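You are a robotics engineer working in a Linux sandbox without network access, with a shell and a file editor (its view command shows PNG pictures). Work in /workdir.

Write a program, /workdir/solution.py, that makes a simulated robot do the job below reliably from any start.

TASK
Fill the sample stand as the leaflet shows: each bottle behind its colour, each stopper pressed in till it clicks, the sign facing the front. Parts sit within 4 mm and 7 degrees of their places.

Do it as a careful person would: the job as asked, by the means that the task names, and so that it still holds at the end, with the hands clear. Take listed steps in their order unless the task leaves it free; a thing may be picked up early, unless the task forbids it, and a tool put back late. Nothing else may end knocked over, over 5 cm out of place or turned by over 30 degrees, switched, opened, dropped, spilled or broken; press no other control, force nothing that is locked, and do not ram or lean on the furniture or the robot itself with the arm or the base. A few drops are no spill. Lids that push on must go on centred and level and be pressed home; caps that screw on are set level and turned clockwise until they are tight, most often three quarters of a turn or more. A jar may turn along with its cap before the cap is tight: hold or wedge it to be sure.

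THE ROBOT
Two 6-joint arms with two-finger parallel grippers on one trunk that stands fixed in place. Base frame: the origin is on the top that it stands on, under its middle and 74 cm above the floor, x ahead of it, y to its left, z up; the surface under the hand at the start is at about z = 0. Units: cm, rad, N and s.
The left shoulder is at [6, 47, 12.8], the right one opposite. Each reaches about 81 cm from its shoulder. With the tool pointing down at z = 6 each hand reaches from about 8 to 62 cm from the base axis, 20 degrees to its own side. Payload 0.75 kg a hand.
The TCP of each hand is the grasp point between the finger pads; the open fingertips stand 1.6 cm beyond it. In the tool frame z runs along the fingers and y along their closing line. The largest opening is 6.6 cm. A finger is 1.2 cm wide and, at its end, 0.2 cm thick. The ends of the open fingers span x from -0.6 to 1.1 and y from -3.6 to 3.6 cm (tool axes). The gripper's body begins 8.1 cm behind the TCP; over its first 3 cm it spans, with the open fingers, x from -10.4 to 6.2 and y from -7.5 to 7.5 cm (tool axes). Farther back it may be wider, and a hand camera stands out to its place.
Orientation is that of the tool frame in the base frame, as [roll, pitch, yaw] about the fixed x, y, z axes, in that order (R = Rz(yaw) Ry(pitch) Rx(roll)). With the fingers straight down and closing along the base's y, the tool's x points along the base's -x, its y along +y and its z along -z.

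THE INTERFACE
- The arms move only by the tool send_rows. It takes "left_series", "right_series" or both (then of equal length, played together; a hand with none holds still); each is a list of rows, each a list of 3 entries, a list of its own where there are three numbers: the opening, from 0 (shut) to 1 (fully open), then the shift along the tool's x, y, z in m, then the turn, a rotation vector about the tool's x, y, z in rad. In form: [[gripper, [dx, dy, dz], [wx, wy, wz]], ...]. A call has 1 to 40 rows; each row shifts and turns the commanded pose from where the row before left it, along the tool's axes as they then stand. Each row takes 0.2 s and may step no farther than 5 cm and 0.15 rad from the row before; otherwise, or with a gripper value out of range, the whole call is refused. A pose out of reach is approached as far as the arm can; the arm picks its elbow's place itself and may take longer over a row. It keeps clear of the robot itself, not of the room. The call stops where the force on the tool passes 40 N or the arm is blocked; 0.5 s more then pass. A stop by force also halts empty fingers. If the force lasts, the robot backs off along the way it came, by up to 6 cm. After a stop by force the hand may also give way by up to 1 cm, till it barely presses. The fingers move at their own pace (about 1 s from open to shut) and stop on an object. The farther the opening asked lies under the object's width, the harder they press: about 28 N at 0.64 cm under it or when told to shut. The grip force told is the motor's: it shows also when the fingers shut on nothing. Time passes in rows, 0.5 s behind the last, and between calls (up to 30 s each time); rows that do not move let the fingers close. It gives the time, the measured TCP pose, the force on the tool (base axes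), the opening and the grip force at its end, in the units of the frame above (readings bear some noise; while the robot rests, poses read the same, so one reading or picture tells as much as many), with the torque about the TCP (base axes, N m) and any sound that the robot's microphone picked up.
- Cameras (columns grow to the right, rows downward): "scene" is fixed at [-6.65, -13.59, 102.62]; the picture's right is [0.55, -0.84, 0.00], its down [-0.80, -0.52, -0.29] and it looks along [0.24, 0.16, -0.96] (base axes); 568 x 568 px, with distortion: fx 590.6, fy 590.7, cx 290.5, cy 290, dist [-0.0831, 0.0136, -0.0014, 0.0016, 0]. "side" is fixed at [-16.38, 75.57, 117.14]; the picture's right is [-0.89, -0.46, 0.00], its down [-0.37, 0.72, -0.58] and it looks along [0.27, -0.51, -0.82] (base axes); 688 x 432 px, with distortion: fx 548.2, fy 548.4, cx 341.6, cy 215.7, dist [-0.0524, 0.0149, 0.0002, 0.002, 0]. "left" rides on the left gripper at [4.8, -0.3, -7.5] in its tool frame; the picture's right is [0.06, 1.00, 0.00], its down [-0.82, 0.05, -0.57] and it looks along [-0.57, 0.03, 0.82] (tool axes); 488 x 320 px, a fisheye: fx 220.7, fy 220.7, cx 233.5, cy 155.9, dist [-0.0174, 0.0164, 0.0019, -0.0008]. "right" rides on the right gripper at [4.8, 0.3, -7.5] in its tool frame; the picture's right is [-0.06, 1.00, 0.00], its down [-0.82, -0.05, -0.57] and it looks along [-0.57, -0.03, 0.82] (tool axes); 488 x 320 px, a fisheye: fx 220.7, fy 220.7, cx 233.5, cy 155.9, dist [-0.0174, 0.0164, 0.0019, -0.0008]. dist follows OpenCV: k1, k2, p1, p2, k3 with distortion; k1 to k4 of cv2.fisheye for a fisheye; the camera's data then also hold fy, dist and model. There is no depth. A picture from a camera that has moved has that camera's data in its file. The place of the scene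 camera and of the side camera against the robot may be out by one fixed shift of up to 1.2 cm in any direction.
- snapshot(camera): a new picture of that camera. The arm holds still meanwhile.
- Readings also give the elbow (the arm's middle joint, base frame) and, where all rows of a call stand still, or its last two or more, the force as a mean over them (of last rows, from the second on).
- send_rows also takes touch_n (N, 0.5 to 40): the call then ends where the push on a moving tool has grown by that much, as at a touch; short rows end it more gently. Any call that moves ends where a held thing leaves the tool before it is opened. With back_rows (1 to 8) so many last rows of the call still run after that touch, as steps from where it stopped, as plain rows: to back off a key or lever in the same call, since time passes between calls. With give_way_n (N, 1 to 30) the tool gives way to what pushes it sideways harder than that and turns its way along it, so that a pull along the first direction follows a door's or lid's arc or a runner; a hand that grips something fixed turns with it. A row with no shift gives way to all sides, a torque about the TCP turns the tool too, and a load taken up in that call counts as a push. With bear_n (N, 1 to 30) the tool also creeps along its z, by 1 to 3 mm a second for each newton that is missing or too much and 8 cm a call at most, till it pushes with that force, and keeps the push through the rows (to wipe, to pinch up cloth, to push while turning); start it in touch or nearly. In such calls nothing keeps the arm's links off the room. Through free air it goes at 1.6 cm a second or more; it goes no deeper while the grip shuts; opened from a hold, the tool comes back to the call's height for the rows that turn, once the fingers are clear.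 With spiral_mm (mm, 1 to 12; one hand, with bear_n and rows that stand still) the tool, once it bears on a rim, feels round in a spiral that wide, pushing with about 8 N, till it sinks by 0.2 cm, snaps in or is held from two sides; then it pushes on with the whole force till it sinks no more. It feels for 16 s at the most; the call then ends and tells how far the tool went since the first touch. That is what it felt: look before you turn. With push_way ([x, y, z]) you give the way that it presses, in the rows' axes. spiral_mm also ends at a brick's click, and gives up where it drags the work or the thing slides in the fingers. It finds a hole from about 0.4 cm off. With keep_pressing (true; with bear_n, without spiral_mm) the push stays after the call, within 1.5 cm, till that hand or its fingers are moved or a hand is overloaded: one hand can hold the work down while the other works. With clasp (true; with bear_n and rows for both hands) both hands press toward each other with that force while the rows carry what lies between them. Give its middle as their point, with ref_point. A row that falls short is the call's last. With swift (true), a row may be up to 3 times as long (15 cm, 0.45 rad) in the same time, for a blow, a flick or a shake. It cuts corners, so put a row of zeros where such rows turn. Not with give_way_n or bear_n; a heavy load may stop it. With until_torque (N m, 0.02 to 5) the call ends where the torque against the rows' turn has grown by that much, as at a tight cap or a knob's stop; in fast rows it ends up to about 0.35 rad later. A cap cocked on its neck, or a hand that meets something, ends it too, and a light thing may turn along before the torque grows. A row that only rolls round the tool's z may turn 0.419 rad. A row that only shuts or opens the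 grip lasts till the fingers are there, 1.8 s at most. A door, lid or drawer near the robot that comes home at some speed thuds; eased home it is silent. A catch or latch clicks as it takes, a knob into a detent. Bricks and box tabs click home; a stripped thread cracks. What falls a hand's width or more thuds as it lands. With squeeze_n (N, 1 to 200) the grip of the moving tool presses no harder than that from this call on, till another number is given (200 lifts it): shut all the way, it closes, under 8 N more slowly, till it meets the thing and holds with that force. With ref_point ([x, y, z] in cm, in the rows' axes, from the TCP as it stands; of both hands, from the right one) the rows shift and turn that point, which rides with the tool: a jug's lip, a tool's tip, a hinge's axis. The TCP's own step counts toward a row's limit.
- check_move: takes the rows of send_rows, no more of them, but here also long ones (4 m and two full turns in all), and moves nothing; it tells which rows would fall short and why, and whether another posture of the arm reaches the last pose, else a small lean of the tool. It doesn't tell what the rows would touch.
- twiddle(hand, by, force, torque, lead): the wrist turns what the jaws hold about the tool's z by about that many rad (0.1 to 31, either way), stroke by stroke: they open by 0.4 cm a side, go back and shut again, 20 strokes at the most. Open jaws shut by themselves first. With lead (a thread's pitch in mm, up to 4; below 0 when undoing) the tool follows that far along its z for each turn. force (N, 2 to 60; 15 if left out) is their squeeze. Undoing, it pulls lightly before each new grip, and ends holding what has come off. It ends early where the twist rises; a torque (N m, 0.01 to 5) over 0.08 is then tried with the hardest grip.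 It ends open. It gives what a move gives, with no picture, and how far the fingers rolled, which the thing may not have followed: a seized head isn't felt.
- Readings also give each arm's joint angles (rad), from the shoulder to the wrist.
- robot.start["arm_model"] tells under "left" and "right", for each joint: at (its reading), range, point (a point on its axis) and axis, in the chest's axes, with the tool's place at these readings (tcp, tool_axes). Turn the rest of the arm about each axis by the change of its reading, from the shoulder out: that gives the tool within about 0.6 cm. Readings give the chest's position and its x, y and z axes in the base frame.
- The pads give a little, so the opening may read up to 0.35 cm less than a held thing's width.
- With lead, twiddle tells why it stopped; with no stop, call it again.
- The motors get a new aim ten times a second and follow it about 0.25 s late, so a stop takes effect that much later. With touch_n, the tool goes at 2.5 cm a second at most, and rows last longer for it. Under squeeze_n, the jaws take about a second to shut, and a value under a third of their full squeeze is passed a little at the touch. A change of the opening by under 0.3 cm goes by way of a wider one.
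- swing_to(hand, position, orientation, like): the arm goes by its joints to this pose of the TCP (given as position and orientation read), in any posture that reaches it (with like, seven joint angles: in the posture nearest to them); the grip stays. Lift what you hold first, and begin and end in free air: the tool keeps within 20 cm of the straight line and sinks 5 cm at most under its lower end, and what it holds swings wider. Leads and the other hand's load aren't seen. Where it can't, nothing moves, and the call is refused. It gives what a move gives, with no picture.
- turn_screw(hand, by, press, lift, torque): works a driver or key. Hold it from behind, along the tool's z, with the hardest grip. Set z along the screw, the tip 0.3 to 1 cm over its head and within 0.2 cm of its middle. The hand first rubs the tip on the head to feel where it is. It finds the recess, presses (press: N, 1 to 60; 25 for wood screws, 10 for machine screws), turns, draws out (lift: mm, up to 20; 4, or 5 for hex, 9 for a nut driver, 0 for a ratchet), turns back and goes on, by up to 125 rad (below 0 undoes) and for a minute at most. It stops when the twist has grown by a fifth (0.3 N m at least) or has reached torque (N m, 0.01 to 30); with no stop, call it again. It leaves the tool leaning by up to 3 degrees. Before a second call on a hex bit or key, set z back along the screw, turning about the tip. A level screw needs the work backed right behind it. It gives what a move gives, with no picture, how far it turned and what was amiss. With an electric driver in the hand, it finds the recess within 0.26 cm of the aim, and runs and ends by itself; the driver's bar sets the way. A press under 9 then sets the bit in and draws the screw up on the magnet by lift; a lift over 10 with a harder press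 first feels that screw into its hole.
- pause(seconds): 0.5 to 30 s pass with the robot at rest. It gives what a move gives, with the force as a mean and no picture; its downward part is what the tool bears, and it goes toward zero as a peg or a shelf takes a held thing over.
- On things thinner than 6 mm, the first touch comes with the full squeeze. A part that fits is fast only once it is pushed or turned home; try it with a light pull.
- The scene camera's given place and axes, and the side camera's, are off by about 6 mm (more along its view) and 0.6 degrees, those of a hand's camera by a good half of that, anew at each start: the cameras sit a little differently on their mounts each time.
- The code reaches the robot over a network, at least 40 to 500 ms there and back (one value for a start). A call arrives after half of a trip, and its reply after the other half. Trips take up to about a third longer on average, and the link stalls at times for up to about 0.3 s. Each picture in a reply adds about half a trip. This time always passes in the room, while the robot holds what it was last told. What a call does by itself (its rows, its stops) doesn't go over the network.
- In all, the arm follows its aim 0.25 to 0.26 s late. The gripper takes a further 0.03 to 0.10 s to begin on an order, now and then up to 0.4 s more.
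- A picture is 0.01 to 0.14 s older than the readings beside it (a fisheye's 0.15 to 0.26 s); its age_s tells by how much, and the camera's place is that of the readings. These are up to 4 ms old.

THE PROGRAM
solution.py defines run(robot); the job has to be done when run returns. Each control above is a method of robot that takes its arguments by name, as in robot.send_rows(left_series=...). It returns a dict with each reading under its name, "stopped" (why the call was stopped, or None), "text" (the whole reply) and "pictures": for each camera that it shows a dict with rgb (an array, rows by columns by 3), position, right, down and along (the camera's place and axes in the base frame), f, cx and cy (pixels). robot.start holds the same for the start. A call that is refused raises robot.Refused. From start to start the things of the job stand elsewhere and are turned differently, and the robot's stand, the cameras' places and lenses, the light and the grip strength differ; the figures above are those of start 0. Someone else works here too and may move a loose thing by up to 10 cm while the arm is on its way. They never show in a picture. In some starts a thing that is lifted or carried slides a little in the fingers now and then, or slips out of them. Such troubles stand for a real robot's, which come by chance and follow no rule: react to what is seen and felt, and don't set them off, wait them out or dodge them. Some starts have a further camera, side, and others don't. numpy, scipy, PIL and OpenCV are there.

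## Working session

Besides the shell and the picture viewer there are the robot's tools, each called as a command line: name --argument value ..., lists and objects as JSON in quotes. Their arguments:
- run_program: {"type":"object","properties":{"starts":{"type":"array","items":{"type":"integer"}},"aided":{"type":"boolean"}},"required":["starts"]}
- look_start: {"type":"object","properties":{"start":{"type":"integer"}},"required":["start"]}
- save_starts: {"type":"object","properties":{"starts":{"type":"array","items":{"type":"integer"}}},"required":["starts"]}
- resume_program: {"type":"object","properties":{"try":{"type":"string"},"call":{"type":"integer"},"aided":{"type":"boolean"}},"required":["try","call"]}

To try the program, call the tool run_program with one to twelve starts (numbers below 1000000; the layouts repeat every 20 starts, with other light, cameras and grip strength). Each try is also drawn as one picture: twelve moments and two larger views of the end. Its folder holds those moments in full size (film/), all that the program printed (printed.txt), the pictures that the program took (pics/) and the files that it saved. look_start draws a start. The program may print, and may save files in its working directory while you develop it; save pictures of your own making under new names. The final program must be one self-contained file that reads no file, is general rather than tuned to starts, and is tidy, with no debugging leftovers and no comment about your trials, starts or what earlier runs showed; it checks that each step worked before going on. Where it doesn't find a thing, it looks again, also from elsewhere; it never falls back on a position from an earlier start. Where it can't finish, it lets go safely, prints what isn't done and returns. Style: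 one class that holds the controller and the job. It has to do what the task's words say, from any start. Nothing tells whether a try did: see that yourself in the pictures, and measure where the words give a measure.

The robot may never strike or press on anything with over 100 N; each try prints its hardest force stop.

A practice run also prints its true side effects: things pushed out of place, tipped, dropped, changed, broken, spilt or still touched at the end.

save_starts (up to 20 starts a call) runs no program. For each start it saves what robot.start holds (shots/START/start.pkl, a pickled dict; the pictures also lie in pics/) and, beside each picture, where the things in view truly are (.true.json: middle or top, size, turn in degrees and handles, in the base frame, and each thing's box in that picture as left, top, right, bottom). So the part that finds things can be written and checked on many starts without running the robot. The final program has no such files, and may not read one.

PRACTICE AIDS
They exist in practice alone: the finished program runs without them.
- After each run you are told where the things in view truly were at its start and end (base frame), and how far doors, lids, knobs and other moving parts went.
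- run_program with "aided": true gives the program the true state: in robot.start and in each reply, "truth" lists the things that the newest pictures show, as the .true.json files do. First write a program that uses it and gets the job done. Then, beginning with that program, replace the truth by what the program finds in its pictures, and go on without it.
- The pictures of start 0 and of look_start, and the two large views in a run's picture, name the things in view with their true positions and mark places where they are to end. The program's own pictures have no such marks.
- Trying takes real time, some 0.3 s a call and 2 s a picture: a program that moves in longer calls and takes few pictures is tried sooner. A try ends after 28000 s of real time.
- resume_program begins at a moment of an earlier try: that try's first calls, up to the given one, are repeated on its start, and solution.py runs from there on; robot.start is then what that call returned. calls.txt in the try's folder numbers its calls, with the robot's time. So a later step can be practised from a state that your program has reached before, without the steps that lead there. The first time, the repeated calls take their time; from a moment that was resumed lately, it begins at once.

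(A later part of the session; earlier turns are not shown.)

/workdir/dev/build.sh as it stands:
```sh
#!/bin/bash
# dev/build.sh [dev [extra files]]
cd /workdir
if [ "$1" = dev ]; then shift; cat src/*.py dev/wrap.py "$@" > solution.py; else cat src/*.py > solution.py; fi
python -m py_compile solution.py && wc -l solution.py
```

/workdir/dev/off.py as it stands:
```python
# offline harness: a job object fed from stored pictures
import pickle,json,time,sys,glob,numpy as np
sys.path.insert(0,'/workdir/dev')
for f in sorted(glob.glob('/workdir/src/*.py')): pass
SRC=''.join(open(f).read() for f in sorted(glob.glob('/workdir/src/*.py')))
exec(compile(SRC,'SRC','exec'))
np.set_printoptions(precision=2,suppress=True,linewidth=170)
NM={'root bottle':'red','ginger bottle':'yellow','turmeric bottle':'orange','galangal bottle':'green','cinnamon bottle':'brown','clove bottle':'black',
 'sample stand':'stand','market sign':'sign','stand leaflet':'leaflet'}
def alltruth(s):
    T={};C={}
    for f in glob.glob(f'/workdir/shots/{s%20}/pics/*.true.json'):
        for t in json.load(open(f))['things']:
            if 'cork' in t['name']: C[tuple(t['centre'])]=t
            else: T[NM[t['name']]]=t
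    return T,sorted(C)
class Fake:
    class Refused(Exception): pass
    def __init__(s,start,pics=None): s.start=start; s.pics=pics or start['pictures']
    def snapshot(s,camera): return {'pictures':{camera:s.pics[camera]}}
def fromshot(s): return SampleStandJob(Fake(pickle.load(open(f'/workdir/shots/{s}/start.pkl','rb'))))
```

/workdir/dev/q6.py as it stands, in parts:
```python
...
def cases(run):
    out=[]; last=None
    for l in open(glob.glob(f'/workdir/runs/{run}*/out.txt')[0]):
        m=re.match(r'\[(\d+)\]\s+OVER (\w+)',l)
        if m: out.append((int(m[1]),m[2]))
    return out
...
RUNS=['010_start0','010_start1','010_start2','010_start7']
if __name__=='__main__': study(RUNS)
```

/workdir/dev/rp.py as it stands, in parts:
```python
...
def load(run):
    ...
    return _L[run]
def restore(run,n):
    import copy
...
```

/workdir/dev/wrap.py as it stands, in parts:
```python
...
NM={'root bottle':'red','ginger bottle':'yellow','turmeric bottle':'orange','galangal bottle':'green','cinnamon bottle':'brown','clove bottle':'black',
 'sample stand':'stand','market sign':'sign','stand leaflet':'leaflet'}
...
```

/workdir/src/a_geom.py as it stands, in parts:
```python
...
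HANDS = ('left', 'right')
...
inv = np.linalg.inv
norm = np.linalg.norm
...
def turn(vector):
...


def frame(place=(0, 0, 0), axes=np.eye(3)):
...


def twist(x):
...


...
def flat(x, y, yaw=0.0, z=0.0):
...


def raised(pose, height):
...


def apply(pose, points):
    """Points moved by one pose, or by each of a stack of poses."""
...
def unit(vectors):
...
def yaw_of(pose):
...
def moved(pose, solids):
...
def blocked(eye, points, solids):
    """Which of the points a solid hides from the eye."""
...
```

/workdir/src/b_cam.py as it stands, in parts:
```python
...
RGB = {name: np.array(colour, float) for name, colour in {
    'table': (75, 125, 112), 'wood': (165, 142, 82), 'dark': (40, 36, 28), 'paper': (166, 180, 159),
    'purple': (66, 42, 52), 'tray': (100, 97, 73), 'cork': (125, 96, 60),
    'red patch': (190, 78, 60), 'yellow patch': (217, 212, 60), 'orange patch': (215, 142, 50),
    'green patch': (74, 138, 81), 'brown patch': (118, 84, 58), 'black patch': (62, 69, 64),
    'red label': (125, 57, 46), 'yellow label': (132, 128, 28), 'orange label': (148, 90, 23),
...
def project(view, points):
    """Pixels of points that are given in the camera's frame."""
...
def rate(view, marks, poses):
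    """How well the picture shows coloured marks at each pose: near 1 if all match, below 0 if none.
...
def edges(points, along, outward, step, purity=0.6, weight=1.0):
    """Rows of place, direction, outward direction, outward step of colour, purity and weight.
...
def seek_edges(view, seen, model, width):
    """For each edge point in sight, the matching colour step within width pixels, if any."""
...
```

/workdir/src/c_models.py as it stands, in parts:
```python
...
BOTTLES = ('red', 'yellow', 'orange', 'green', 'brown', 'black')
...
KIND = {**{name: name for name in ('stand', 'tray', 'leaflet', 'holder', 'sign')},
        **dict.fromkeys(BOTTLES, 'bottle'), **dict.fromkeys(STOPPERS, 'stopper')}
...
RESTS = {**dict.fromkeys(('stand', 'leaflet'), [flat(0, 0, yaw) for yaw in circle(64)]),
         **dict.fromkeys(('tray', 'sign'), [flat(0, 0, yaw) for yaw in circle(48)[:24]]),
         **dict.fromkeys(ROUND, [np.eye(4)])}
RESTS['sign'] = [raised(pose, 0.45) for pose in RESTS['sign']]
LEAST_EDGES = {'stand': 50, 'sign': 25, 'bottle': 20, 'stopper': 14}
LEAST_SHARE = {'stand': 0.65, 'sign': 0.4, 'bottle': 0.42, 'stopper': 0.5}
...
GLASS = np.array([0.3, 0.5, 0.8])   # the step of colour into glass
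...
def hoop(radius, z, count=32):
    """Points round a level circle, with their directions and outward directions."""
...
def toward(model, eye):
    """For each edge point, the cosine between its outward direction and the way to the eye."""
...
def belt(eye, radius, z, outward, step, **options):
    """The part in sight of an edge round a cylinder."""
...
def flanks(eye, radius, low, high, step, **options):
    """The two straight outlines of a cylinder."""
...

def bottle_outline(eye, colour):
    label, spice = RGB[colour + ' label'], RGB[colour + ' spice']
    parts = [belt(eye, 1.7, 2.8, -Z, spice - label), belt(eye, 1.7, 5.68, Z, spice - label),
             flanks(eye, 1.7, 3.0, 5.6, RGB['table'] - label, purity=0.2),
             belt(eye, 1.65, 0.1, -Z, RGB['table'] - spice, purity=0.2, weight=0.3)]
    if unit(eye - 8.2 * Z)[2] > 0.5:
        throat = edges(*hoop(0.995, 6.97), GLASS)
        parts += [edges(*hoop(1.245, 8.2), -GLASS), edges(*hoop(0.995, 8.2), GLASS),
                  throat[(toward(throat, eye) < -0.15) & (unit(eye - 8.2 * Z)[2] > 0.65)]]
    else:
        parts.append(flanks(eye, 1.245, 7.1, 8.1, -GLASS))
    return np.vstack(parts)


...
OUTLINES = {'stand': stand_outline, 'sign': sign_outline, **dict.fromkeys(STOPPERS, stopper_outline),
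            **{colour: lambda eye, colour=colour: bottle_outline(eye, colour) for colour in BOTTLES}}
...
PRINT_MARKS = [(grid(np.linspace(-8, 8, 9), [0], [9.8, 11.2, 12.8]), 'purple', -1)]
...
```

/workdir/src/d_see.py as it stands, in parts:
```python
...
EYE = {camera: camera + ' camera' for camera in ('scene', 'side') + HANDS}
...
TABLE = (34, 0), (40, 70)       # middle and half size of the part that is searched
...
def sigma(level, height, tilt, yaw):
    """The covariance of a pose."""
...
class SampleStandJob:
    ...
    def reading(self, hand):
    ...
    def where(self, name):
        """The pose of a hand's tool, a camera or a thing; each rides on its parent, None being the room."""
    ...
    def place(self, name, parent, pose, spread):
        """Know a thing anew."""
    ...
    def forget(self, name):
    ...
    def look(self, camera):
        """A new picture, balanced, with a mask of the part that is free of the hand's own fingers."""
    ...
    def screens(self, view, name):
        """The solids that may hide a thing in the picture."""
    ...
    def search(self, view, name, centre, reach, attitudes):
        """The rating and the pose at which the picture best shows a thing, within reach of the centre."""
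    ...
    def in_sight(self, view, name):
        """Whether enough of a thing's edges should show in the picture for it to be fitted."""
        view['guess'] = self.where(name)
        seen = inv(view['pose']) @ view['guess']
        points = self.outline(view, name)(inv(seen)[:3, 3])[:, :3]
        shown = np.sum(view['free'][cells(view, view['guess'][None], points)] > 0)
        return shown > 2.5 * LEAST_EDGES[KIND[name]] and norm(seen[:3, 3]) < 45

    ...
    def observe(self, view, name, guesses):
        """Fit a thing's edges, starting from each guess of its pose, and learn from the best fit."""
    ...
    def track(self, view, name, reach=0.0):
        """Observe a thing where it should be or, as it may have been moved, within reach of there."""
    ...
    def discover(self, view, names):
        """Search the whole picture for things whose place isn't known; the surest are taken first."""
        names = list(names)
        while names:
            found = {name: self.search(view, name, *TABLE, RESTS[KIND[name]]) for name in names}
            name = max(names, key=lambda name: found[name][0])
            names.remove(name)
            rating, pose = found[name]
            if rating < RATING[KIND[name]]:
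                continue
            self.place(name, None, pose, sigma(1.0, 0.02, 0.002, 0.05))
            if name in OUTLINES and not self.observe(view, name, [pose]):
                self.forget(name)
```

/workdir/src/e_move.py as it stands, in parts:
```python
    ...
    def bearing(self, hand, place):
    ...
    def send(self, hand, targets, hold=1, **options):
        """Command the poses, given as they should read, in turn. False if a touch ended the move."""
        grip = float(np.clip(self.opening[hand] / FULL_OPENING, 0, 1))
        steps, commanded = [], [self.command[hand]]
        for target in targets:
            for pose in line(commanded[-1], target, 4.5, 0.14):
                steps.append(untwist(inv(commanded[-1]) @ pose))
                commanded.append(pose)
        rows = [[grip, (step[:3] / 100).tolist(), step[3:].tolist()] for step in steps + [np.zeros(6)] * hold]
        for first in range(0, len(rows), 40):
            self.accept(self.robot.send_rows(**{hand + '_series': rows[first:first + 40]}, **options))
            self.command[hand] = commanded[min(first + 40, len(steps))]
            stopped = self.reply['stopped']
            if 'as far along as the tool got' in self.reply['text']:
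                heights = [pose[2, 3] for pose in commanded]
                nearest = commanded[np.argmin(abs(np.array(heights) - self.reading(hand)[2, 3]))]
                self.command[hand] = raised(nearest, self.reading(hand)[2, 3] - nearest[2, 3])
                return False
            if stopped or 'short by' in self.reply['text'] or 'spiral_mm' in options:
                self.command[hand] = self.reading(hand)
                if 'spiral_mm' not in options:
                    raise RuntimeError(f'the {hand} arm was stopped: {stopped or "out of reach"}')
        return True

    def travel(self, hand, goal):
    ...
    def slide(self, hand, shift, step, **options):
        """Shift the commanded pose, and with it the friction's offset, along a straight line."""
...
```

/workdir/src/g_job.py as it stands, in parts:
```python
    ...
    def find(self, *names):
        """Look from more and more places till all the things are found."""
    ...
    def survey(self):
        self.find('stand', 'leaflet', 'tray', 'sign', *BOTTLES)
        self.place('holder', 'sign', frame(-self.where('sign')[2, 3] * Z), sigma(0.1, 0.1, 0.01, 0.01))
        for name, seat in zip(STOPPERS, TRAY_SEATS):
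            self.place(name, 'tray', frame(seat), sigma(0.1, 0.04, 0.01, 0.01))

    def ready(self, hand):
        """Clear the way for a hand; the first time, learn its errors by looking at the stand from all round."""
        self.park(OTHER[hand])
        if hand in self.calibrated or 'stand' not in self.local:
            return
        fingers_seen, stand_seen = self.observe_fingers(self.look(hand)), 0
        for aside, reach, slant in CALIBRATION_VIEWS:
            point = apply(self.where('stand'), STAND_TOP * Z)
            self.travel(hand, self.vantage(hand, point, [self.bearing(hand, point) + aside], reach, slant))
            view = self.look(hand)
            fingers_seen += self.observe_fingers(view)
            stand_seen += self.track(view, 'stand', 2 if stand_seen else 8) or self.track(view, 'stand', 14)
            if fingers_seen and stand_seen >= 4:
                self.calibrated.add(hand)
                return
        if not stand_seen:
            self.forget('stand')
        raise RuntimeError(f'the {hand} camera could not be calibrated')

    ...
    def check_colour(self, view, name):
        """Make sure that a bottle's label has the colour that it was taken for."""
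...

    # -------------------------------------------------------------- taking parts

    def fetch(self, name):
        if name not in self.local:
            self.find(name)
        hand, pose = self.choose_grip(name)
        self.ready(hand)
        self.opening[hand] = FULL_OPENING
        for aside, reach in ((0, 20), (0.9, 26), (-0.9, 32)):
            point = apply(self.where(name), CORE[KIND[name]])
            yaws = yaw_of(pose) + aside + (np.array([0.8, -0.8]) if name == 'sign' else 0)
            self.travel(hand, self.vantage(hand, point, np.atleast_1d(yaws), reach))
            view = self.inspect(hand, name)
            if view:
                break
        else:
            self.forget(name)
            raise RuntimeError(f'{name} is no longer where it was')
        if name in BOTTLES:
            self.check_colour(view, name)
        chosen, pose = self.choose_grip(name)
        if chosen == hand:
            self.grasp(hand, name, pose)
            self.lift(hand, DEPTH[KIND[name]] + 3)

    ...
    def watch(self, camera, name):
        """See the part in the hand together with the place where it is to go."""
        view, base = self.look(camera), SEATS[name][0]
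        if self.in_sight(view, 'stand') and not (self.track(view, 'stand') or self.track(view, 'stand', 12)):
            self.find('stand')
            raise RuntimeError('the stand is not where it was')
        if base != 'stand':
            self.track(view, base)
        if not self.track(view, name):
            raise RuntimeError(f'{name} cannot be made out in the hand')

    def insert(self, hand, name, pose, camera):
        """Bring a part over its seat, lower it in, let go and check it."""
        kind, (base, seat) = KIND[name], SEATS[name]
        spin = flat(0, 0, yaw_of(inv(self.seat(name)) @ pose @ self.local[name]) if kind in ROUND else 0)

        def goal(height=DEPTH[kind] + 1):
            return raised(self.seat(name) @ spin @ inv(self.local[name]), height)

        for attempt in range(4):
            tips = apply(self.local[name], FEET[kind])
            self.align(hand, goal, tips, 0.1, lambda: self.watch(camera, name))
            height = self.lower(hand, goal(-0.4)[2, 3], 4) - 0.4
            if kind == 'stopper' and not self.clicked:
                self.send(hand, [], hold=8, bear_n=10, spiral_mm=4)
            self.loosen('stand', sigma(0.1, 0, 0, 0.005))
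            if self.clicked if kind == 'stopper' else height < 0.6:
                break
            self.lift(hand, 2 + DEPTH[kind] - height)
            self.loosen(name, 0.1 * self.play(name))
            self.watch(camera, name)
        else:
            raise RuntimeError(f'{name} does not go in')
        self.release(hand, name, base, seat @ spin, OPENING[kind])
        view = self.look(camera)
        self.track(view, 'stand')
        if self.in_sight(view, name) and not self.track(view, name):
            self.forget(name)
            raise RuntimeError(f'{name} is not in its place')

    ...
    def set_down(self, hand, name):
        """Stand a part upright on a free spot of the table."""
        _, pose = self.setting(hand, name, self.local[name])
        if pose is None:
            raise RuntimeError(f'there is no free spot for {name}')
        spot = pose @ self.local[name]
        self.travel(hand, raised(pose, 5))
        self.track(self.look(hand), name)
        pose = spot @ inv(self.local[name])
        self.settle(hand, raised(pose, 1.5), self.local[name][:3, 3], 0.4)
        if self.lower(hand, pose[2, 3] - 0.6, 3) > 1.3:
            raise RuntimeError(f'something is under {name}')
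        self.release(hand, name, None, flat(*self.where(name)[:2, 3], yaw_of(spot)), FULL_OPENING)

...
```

View /workdir/v/a.png

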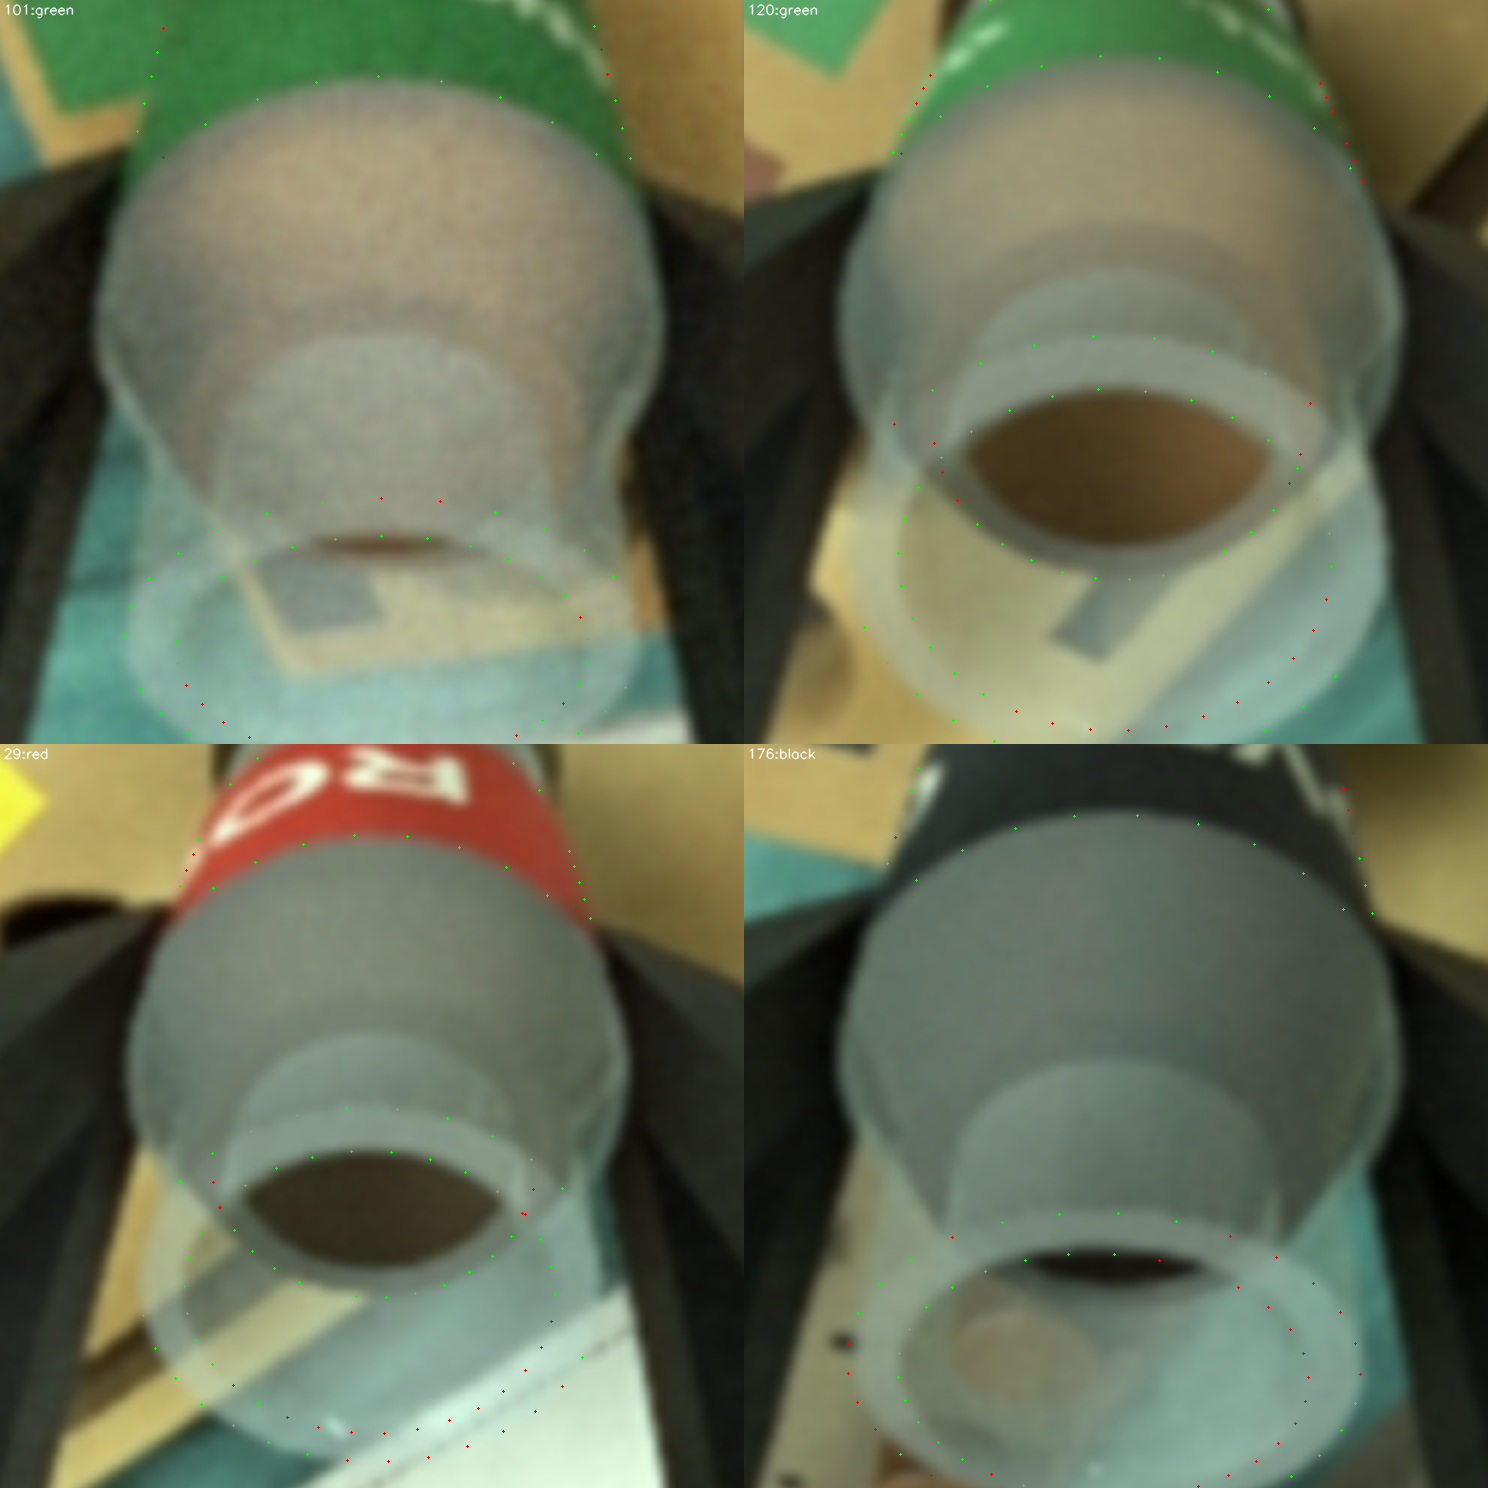

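```bash
cd /workdir && cat > dev/q7.py <<'E'
exec(open('/workdir/dev/q6.py').read().split("if __name__=='__main__': study")[0])
from scipy.optimize import least_squares
from scipy.sparse import lil_matrix
# groups: label low, label high, flank, foot, rim out, rim in, throat
TH0=np.array([1.7,2.8,5.68,1.68,0.05,1.245,0.995,8.2,0.995,6.97])
def groups(eye,colour,held):
    label, spice = RGB[colour + ' label'], RGB[colour + ' spice']
    throat = edges(*hoop(0.995, 6.97), GLASS)
    return [belt(eye, 1.7, 2.8, -Z, spice - label), belt(eye, 1.7, 5.68, Z, spice - label),
      flanks(eye, 1.7, 3.0, 5.6, RGB['wood' if held else 'table'] - label, purity=0.2),
      belt(eye, 1.68, 0.05, -Z, RGB['dark' if held else 'table'] - spice, purity=0.2),
      edges(*hoop(1.245, 8.2), -GLASS), edges(*hoop(0.995, 8.2), GLASS),throat[(toward(throat, eye) < -0.15) & (unit(eye - 8.2 * Z)[2] > 0.65)]]
def pts(P,g,th):
    r=np.array([th[0],th[0],th[0],th[3],th[5],th[6],th[8]])[g]; z=np.array([th[1],th[2],0,th[4],th[7],th[7],th[9]])[g]
    return np.c_[unit(P[:,:2])*r[:,None],np.where(g==2,P[:,2],z)]
D=[]
def add(j,v,name,held):
    v['guess']=j.where(name); seen=inv(v['pose'])@v['guess']; eye=inv(seen)[:3,3]
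    G=groups(eye,name,held); m=np.vstack(G); g=np.concatenate([np.full(len(x),k) for k,x in enumerate(G)])
    ok=~blocked(eye,m[:,:3],moved(inv(v['guess']),j.screens(v,name))); m,g=m[ok],g[ok]
    vis,f,tg,nr=seek_edges(v,seen,m,2); T={NM.get(t['name']):t for t in v['truth']}
    if held:
        ts=flat(*T['stand']['centre'][:2],np.radians(T['stand']['yaw'])); tr=apply(j.where('stand')@inv(ts),np.array(T[name]['centre']))
    else: tr=None
    D.append(dict(v={k:v[k] for k in ('f','fy','cx','cy','dist','model')},cam=v['pose'],pose=j.where(name),P=m[f,:3],g=g[f],tg=tg[f],nr=nr[f],tr=tr))
for run in RUNS:
    for n,name in cases(run)[:7]:
        j,v=restore(run,n); j.track(v,'stand'); j.track(v,name); add(j,v,name,True)
    k=0
    for l in open(glob.glob(f'/workdir/runs/{run}*/out.txt')[0]):
        m=re.match(r'\[(\d+)\]\s+l (\w+) ok \S+ \S+ d=',l)
        if m and m[2] in BOTTLES and k<14:
            k+=1; j,v=restore(run,int(m[1])); j.track(v,m[2],2); add(j,v,m[2],False)
def res(x,split=False):
    th=x[:10]; out=[]; R=[]
    for i,d in enumerate(D):
        e=np.r_[x[10+5*i:15+5*i],0]; pose=d['pose']@twist(e)
        r=np.sum((project(d['v'],apply(inv(d['cam'])@pose,pts(d['P'],d['g'],th)))-d['tg'])*d['nr'],1); R.append(r)
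        out.append(r/0.6/(1+(r/0.7)**2)**.25)
        if d['tr'] is None: out.append(np.r_[e[:2]/0.15,e[2]/0.08,e[3:5]/0.004])
        else: out.append(np.r_[(apply(pose,4.1*Z)-d['tr'])/0.04,e[3:5]/0.02])
    out.append((th-TH0)/0.1)
    return R if split else np.concatenate(out)
x0=np.r_[TH0,np.zeros(5*len(D))]; n=len(res(x0)); S=lil_matrix((n,len(x0))); S[:,:10]=1; a=0
for i,d in enumerate(D): b=a+len(d['g'])+5; S[a:b,10+5*i:15+5*i]=1; a=b
s=least_squares(res,x0,jac_sparsity=S,x_scale='jac',max_nfev=40); np.set_printoptions(precision=3)
print(s.x[:10]); 
for x in (x0,s.x):
  R=res(x,True)
  for held in (0,1):
    r=np.concatenate([r for r,d in zip(R,D) if (d['tr'] is not None)==held]); g=np.concatenate([d['g'] for d in D if (d['tr'] is not None)==held])
    print(held,' | '.join(f'{(g==k).sum()} {np.median(r[g==k]):.2f} {np.median(abs(r[g==k])):.2f}' for k in range(7)))
print(np.array([apply(d['pose']@twist(np.r_[s.x[10+5*i:15+5*i],0]),4.1*Z)-d['tr'] for i,d in enumerate(D) if d['tr'] is not None]).std(0))
E
python dev/q7.py
```

```text
[1.723 2.759 5.672 1.71  0.346 1.26  0.996 8.172 1.073 6.814]
0 624 -0.03 0.23 | 614 -0.02 0.23 | 798 -0.40 0.55 | 519 1.00 1.09 | 1506 -0.17 0.24 | 1400 0.25 0.34 | 367 1.20 1.48
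1 267 -0.05 0.21 | 215 -0.06 0.24 | 260 -0.03 0.46 | 242 0.69 0.69 | 637 -0.04 0.26 | 647 -0.06 0.42 | 187 0.07 0.40
0 624 0.06 0.20 | 614 -0.06 0.24 | 798 -0.29 0.48 | 519 0.14 0.31 | 1506 -0.09 0.20 | 1400 0.22 0.31 | 367 0.97 1.28
1 267 0.02 0.19 | 215 0.05 0.20 | 260 0.17 0.40 | 242 -0.14 0.20 | 637 0.04 0.26 | 647 -0.22 0.47 | 187 -0.19 0.23
[0.045 0.055 0.054]
```

```bash
cd /workdir && cat > dev/q8.py <<'E'
exec(open('/workdir/dev/q6.py').read().split("if __name__=='__main__': study")[0])
for run in sys.argv[1:]:
    log,states=load(run)
    for n,name in cases(run):
        j,v=restore(run,n); h=j.parent[name]; tip=j.local[name][:3,3]; a=apply(j.reading(h),tip); R=turn(j.bearing(h,a)*Z); o=[]
        for k in (1,2):
            if log[n+k][0]=='send_rows' and 'touch_n' in log[n+k][1]:
                j.reply=log[n+k][2]; o.append((apply(j.reading(h),tip)-a)@R)
        print(run,n,name,*o)
print(log[n+1][2]['text'][:900])
E
python dev/q8.py 010_start0 010_start2 010_start7
```

```text
010_start0 28 red [-0.06 -0.03 -3.65] [-0.09 -0.03 -3.64]
010_start0 50 yellow [ 0.01 -0.04 -3.62] [ 0.02 -0.03 -3.62]
010_start0 71 orange [ 0.04 -0.05 -3.6 ] [ 0.04 -0.05 -3.6 ]
010_start0 92 green [ 0.05 -0.04 -1.15] [ 0.04 -0.04 -1.15]
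010_start0 101 green [-0.06 -0.02 -1.17] [ 0.03 -0.   -3.3 ]
010_start0 122 brown [-0.21 -0.02 -1.3 ] [-0.3   0.   -1.36]
010_start0 128 brown [ 0.15 -0.01 -1.07] [ 0.14 -0.01 -1.08]
010_start0 135 brown [ 0.09 -0.03 -1.17] [ 0.09 -0.02 -1.18]
010_start0 148 brown [ 0.14 -0.   -1.17] [ 0.17 -0.03 -1.17]
010_start2 29 red [-0.17 -0.01 -1.75] [-0.1   0.01 -2.59]
010_start2 58 yellow [-0.05  0.01 -3.82] [-0.05  0.01 -3.81]
010_start2 78 orange [-0.21 -0.03 -1.04] [-0.01 -0.07 -3.01]
010_start2 101 green [ 0.14 -0.05 -1.11] [ 0.13 -0.06 -1.12]
010_start2 110 green [ 0.03  0.02 -1.43] [ 0.04  0.04 -1.44]
010_start2 123 green [-0.13 -0.04 -1.5 ] [-0.15 -0.04 -1.51]
010_start2 132 green [-0.12 -0.01 -1.58] [ 0.03 -0.02 -1.63]
010_start2 145 green [-0.15 -0.05 -1.42] [-0.18 -0.04 -1.46]
010_start2 157 green [-0.   -0.01 -1.42] [ 0.01 -0.01 -1.43]
010_start2 166 green [ 0.22 -0.02 -1.44] [ 0.21 -0.03 -1.45]
010_start2 185 green [ 0.18 -0.06 -1.32] [ 0.18 -0.06 -1.32]
010_start7 36 red [-0.01 -0.06 -3.65] [-0.01 -0.06 -3.65]
010_start7 59 yellow [-0.08 -0.01 -1.48] [ 0.1  -0.04 -3.13]
010_start7 82 orange [ 0.02 -0.04 -3.52] [-0.01 -0.05 -3.52]
010_start7 107 green [-0.16 -0.07 -1.69] [ 0.09 -0.05 -2.88]
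010_start7 120 green [ 0.15 -0.06 -3.49] [ 0.16 -0.06 -3.49]
010_start7 144 brown [-0.2  -0.   -1.66] [ 0.02 -0.03 -3.18]
010_start7 176 black [-0.09 -0.01 -1.29] [ 0.14  0.04 -3.38]
t: 356.7
left_position: [28.01, 1.27, 9.63]
left_orientation: [-3.124, 0.157, 1.853]
left_wrist_force: [-0.7, 1.7, 0.0]
left_moment: [-0.02, 0.0, -0.01]
left_width: 3.24
left_gripper_force: 32.8
left_joint angles: [1.103, 0.463, 0.0, 1.365, 0.051, 1.164, -0.202]
left_elbow: [14.39, 30.3, 37.0]
right_position: [22.89, -64.1, 27.57]
right_orientation: [3.115, -0.025, 2.339]
right_wrist_force: [0.2, 0.0, -0.3]
right_moment: [0.01, -0.02, -0.04]
right_width: 6.6
right_gripper_force: 0.0
right_joint angles: [-0.812, -0.365, 0.0, 1.782, 0.026, 1.749, -0.007]
right_elbow: [2.5, -43.3, 43.01]
left joints allow a turn about the tool's z of: [2.793, -3.142]
chest position: [0.01, -0.03, 12.78]
chest axes: [[1.0, 0.0, 0.0], [0.0, 1.0, 0.0], [0.0, 0.0, 1.0]]
stopped in row 6 (left hand): the force on the tool changed by as much as was asked; the commanded pose now lies on the row's line, as far alon
```

```bash
cd /workdir && cat dev/q5.py; python - <<'E'
import pickle
log,_=pickle.load(open('/workdir/runs/010_start7/log.pkl','rb'))
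print(log[177][2]['text'].split('\n')[-2:], [k for k in log[177][2] if not k.startswith(('left','right'))])
E
python dev/q5.py 010_start7 | tail -42
```

```text
exec(open('/workdir/dev/rp.py').read().split("if __name__")[0])
log,_=load(sys.argv[1]); h='left'
def rd(r): return frame(r[h+'_position'],Rotation.from_euler('xyz',r[h+'_orientation']).as_matrix())
for hyp in ('keep','ori','all'):
    C=rd(log[0][2]); out=[]
    for i,(n,k,r) in enumerate(log[1:200],1):
        if n!='send_rows' or h+'_series' not in k: continue
        P=[C]
        for g,d,w in k[h+'_series']: P.append(P[-1]@twist(np.r_[np.array(d)*100,w]))
        C=P[-1]; R=rd(r)
        if 'as far along' in r['text']:
            C=P[np.argmin([abs(p[2,3]-R[2,3]) for p in P])].copy(); C[2,3]=R[2,3]
            if hyp=='ori': C[:3,:3]=R[:3,:3]
            if hyp=='all': C=R
        if len(k[h+'_series']) in (7,8) and 'touch_n' not in k: out.append(np.r_[i,R[:3,3]-C[:3,3],100*untwist(R@inv(C))[3:]])
    print(hyp); print(np.array(out)[::4])
['chest axes: [[1.0, 0.0, 0.0], [0.0, 1.0, 0.0], [0.0, 0.0, 1.0]]', "stopped in row 6 (left hand): the force on the tool changed by as much as was asked; the commanded pose now lies on the row's line, as far along as the tool got"] ['stopped', 'text', 't', 'chest position', 'chest axes', 'stopped in row 6 (left hand)', 'truth', 'pictures']
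 [119.     0.53  -0.35   1.04  -1.41  -3.28  -0.96]
 [138.     0.67  -0.62   0.82  -2.43  -3.8   -0.94]
 [143.     0.65  -0.59   0.73  -2.18  -3.79  -0.89]
 [162.     0.5   -0.57   0.92  -2.01  -3.46  -0.83]
 [167.     0.56  -0.58   0.54  -1.21  -3.74  -0.38]
 [172.     0.46  -0.61   0.7   -1.82  -3.56  -0.98]]
ori
[[ 16.     0.17  -0.06   0.25  -0.92  -0.4    0.08]
 [ 26.     0.42   0.07   0.15  -0.13  -1.53   0.15]
 [ 31.     0.45  -0.02   0.25  -0.51  -1.62   0.  ]
 [ 45.     0.4   -0.21  -0.01  -0.95  -0.78  -0.29]
 [ 55.     0.47  -0.07   0.5   -0.72  -0.48   0.35]
 [ 68.     0.48   0.03   0.7   -0.7   -0.24   0.3 ]
 [ 78.     0.51  -0.07   0.67  -0.58   0.03  -0.1 ]
 [ 91.     0.7   -0.38   0.2   -1.84  -1.1    0.16]
 [101.     0.91  -0.3    0.49  -0.81  -0.91  -0.17]
 [106.     0.76  -0.31   0.47  -0.76  -0.76  -0.09]
 [114.     0.64  -0.35   1.15  -1.04  -0.98   0.03]
 [119.     0.66  -0.36   1.04  -0.93  -1.18  -0.35]
 [138.     0.93  -0.67   0.71  -0.85  -0.41  -0.19]
 [143.     0.87  -0.63   0.63  -0.6   -0.4   -0.14]
 [162.     0.77  -0.61   0.82  -0.6   -0.14   0.06]
 [167.     0.81  -0.61   0.47   0.2   -0.42   0.53]
 [172.     0.71  -0.63   0.63  -0.41  -0.24  -0.08]]
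all
[[ 16.     0.17  -0.06   0.25  -0.92  -0.4    0.08]
 [ 26.     0.42   0.07   0.15  -0.13  -1.53   0.15]
 [ 31.     0.45  -0.02   0.25  -0.51  -1.62   0.  ]
 [ 45.     0.06  -0.13  -0.01  -0.95  -0.78  -0.29]
 [ 55.     0.13   0.01   0.5   -0.72  -0.48   0.35]
 [ 68.    -0.04   0.     0.7   -0.7   -0.24   0.3 ]
 [ 78.    -0.01  -0.1    0.67  -0.58   0.03  -0.1 ]
 [ 91.     0.14  -0.13   0.2   -1.84  -1.1    0.16]
 [101.     0.36  -0.05   0.49  -0.81  -0.91  -0.17]
 [106.     0.2   -0.07   0.47  -0.76  -0.76  -0.09]
 [114.     0.01  -0.09   1.15  -1.04  -0.98   0.03]
 [119.     0.03  -0.1    1.04  -0.93  -1.18  -0.35]
 [138.     0.29  -0.16   0.71  -0.85  -0.41  -0.19]
 [143.     0.22  -0.13   0.63  -0.6   -0.4   -0.14]
 [162.     0.01  -0.12   0.82  -0.6   -0.14   0.06]
 [167.     0.05  -0.12   0.47   0.2   -0.42   0.53]
 [172.    -0.05  -0.15   0.63  -0.41  -0.24  -0.08]]
```

```bash
cd /workdir && cat > dev/ed.py <<'E'
import glob
def sub(old,new,count=1):
    hits=[f for f in glob.glob('/workdir/src/*.py') if old in open(f).read()]
    assert len(hits)==1,(hits,old[:60])
    s=open(hits[0]).read(); assert count==0 or s.count(old)==count,(s.count(old),old[:60])
    open(hits[0],'w').write(s.replace(old,new))
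def method(name,new):
    """replace a whole method/function"""
    import re
    for f in glob.glob('/workdir/src/*.py'):
        s=open(f).read(); m=re.search(r'^( *)(@staticmethod\n *)?def '+name+r'\(',s,re.M)
        if m:
            ind=len(m[1]); e=re.search(r'\n\n+(?= {0,%d}\S)|\n*\Z'%ind,s[m.end():]); 
            open(f,'w').write(s[:m.start()]+new.strip('\n')+s[m.end()+e.start():]); return
    raise KeyError(name)
E
cat > /tmp/e1.py <<'E'
exec(open('/workdir/dev/ed.py').read())
method('bottle_outline','''
def bottle_outline(eye, colour):
    label, spice = RGB[colour + ' label'], RGB[colour + ' spice']
    parts = [belt(eye, 1.722, 2.76, -Z, spice - label), belt(eye, 1.722, 5.67, Z, spice - label),
             flanks(eye, 1.722, 3.0, 5.6, RGB['table'] - label, purity=0.2),
             belt(eye, 1.71, 0.34, -Z, unit(RGB['table'] - spice) + unit(RGB['dark'] - spice), purity=0.2)]
    if unit(eye - 8.2 * Z)[2] > 0.5:
        parts += [edges(*hoop(1.26, 8.18), -GLASS, weight=0.6), edges(*hoop(0.996, 8.18), GLASS, weight=0.6)]
    else:
        parts.append(flanks(eye, 1.26, 7.1, 8.1, -GLASS))
    return np.vstack(parts)
''')
sub("LEAST_EDGES = {'stand': 50,","LEAST_EDGES = {'stand': 38,")
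sub("return shown > 2.5 * LEAST_EDGES[KIND[name]] and","return shown > LEAST_EDGES[KIND[name]] / LEAST_SHARE[KIND[name]] and")
sub('''            stopped = self.reply['stopped']
            if 'as far along as the tool got' in self.reply['text']:
                heights = [pose[2, 3] for pose in commanded]
                nearest = commanded[np.argmin(abs(np.array(heights) - self.reading(hand)[2, 3]))]
                self.command[hand] = raised(nearest, self.reading(hand)[2, 3] - nearest[2, 3])
                return False
            if stopped or 'short by' in self.reply['text'] or 'spiral_mm' in options:
                self.command[hand] = self.reading(hand)
                if 'spiral_mm' not in options:
                    raise RuntimeError(f'the {hand} arm was stopped: {stopped or "out of reach"}')
        return True
''','''            stopped, text = self.reply['stopped'], self.reply['text']
            if stopped or 'short by' in text or 'spiral_mm' in options:
                self.command[hand] = self.reading(hand)
                if 'as much as was asked' in text or 'spiral_mm' in options:
                    return False
                raise RuntimeError(f'the {hand} arm was stopped: {stopped or "out of reach"}')
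        return True
''')
method('lower','''
    def lower(self, hand, z, force, beyond=0.0):
        """Go straight down to a height, or till something holds the tool up; returns how far that is above."""
        self.clicked = False
        for _ in range(6):
            before = self.where(hand)[2, 3]
            if before < z + 0.15 or self.clicked:
                break
            free = self.slide(hand, (z - beyond - before) * Z, 0.4, touch_n=force)
            if not free and before - self.where(hand)[2, 3] < 0.25:
                break
        return self.where(hand)[2, 3] - z
''')
sub('''            height = self.lower(hand, goal(-0.4)[2, 3], 4) - 0.4
            if kind == 'stopper' and not self.clicked:
                self.send(hand, [], hold=8, bear_n=10, spiral_mm=4)
''','''            height = self.lower(hand, goal(0)[2, 3], 4, 0.4)
            if not self.clicked if kind == 'stopper' else kind == 'bottle' and attempt and height > 0.6:
                self.send(hand, [], hold=8, bear_n=10, spiral_mm=4)
                height = self.where(hand)[2, 3] - goal(0)[2, 3]
''')
sub("if self.lower(hand, pose[2, 3] - 0.6, 3) > 1.3:","if self.lower(hand, pose[2, 3], 3, 0.5) > 0.7:")
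sub('''        if not stand_seen:
            self.forget('stand')
''','''        self.find('stand')
''')
sub('''            self.place(name, 'tray', frame(seat), sigma(0.1, 0.04, 0.01, 0.01))
''','''            self.place(name, 'tray', frame(seat), sigma(0.1, 0.04, 0.01, 0.01))
        for hand in HANDS[::-1]:
            self.ready(hand)
''')
sub('''    # -------------------------------------------------------------- taking parts
''','''    def check_face(self, view):
        """Make sure that the sign's print is on the side that is taken for its front."""
        pose = self.where('sign')
        printed = rate(view, PRINT_MARKS, pose[None])[0] > 0
        if printed != (apply(inv(pose), view['pose'][:3, 3])[1] < 0):
            self.place('sign', None, pose @ flat(0, 0, np.pi), sigma(0.3, 0.02, 0.002, 0.02))
            self.track(view, 'sign')

    # -------------------------------------------------------------- taking parts
''')
sub('''            self.check_colour(view, name)
''','''            self.check_colour(view, name)
        elif name == 'sign':
            self.check_face(view)
''')
E
python /tmp/e1.py && python dev/q6.py && python - <<'E'
exec(open('/workdir/dev/off.py').read())
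for s in range(20):
    j=fromshot(s); T,C=alltruth(s); o=[]
    for c in ('scene','side'):
        if EYE[c] in j.local:
            v=j.look(c); r,p=j.search(v,'sign',*TABLE,RESTS['sign'])
            if p is not None:
                e=apply(inv(p),v['pose'][:3,3]); o.append(f"{c} r={r:.2f} d={norm(p[:2,3]-T['sign']['centre'][:2]):.1f} yaw={np.degrees(yaw_of(p)):.0f} side={e[1]/norm(e):.2f} print={rate(v,PRINT_MARKS,p[None])[0]:.2f}")
    print(s,T['sign']['yaw'],*o)
E
```

```text
010_start0 9 mean [-0.1  -0.08  0.03  0.26  0.56] sd [0.04 0.05 0.03 0.18 0.5 ]
010_start1 6 mean [-0.07 -0.06  0.02  0.18  0.5 ] sd [0.04 0.04 0.04 0.11 0.5 ]
010_start2 11 mean [-0.11  0.04 -0.04  0.34  0.82] sd [0.03 0.03 0.06 0.32 0.57]
010_start7 7 mean [-0.03 -0.03  0.07  0.17  0.  ] sd [0.04 0.03 0.08 0.06 0.  ]
all [-0.08 -0.03  0.02  0.25  0.52] [0.05 0.06 0.07 0.23 0.56]
0 -90.0 scene r=0.67 d=0.7 yaw=89 side=0.35 print=0.97 side r=0.66 d=1.2 yaw=90 side=0.30 print=0.94
1 -90.0 scene r=0.69 d=2.3 yaw=89 side=0.70 print=0.98 side r=0.26 d=10.7 yaw=20 side=0.01 print=-0.26
2 -90.0 scene r=0.17 d=7.2 yaw=129 side=-0.03 print=0.23 side r=0.75 d=2.1 yaw=89 side=0.40 print=0.97
3 -90.0 scene r=0.34 d=1.6 yaw=88 side=-0.07 print=-0.33 side r=0.18 d=9.5 yaw=85 side=0.32 print=0.93
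4 -90.0 scene r=0.26 d=0.3 yaw=89 side=0.38 print=0.95 side r=0.33 d=0.4 yaw=91 side=-0.06 print=-0.32
5 -90.0 scene r=0.32 d=1.6 yaw=91 side=0.38 print=0.96 side r=0.67 d=0.7 yaw=89 side=0.28 print=0.97
6 -90.0 scene r=0.20 d=2.0 yaw=90 side=-0.17 print=0.91 side r=0.66 d=0.3 yaw=89 side=0.59 print=0.96
7 -90.0 scene r=0.53 d=1.1 yaw=90 side=0.15 print=0.83 side r=0.02 d=61.1 yaw=20 side=0.78 print=0.99
8 -90.0 scene r=0.74 d=0.7 yaw=91 side=0.34 print=0.97 side r=0.68 d=2.9 yaw=90 side=0.33 print=0.95
9 -90.0 scene r=0.21 d=3.0 yaw=90 side=0.36 print=0.96 side r=0.76 d=1.7 yaw=90 side=0.39 print=0.98
10 -90.0 scene r=0.74 d=2.2 yaw=90 side=0.46 print=0.98 side r=0.60 d=3.2 yaw=90 side=0.36 print=0.97
11 -90.0 scene r=0.67 d=0.3 yaw=89 side=0.24 print=0.80 side r=0.50 d=1.8 yaw=89 side=0.35 print=0.96
12 -90.0 scene r=0.32 d=0.5 yaw=89 side=0.12 print=0.94 side r=0.11 d=12.8 yaw=117 side=0.05 print=-0.12
13 -90.0 scene r=0.01 d=57.8 yaw=118 side=0.41 print=1.00 side r=0.78 d=1.6 yaw=90 side=0.31 print=0.98
14 -90.0 scene r=0.10 d=9.0 yaw=99 side=-0.05 print=0.16 side r=0.09 d=6.9 yaw=159 side=-0.16 print=0.54
15 -90.0 scene r=0.36 d=1.4 yaw=91 side=0.14 print=0.95 side r=0.44 d=0.7 yaw=89 side=0.42 print=0.97
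16 -90.0 scene r=0.17 d=1.2 yaw=90 side=0.14 print=0.84 side r=0.70 d=2.1 yaw=90 side=0.30 print=0.98
17 -90.0 scene r=0.19 d=1.8 yaw=89 side=-0.19 print=0.35 side r=0.43 d=9.6 yaw=90 side=0.15 print=0.81
18 -90.0 scene r=0.55 d=0.6 yaw=91 side=0.18 print=0.90 side r=0.62 d=2.2 yaw=91 side=0.60 print=0.97
19 -90.0 scene r=0.02 d=7.1 yaw=5 side=0.24 print=0.58 side r=0.47 d=6.7 yaw=89 side=0.68 print=0.98
```

```bash
cd /workdir && cat > /tmp/e2.py <<'E'
exec(open('/workdir/dev/ed.py').read())
sub('''            if name in OUTLINES and not self.observe(view, name, [pose]):
                self.forget(name)
''','''            if name in OUTLINES and not self.observe(view, name, [pose]):
                self.forget(name)
            elif name == 'sign':
                self.check_face(view)
''')
E
python /tmp/e2.py && dev/build.sh dev
```

```text
1641 solution.py
```

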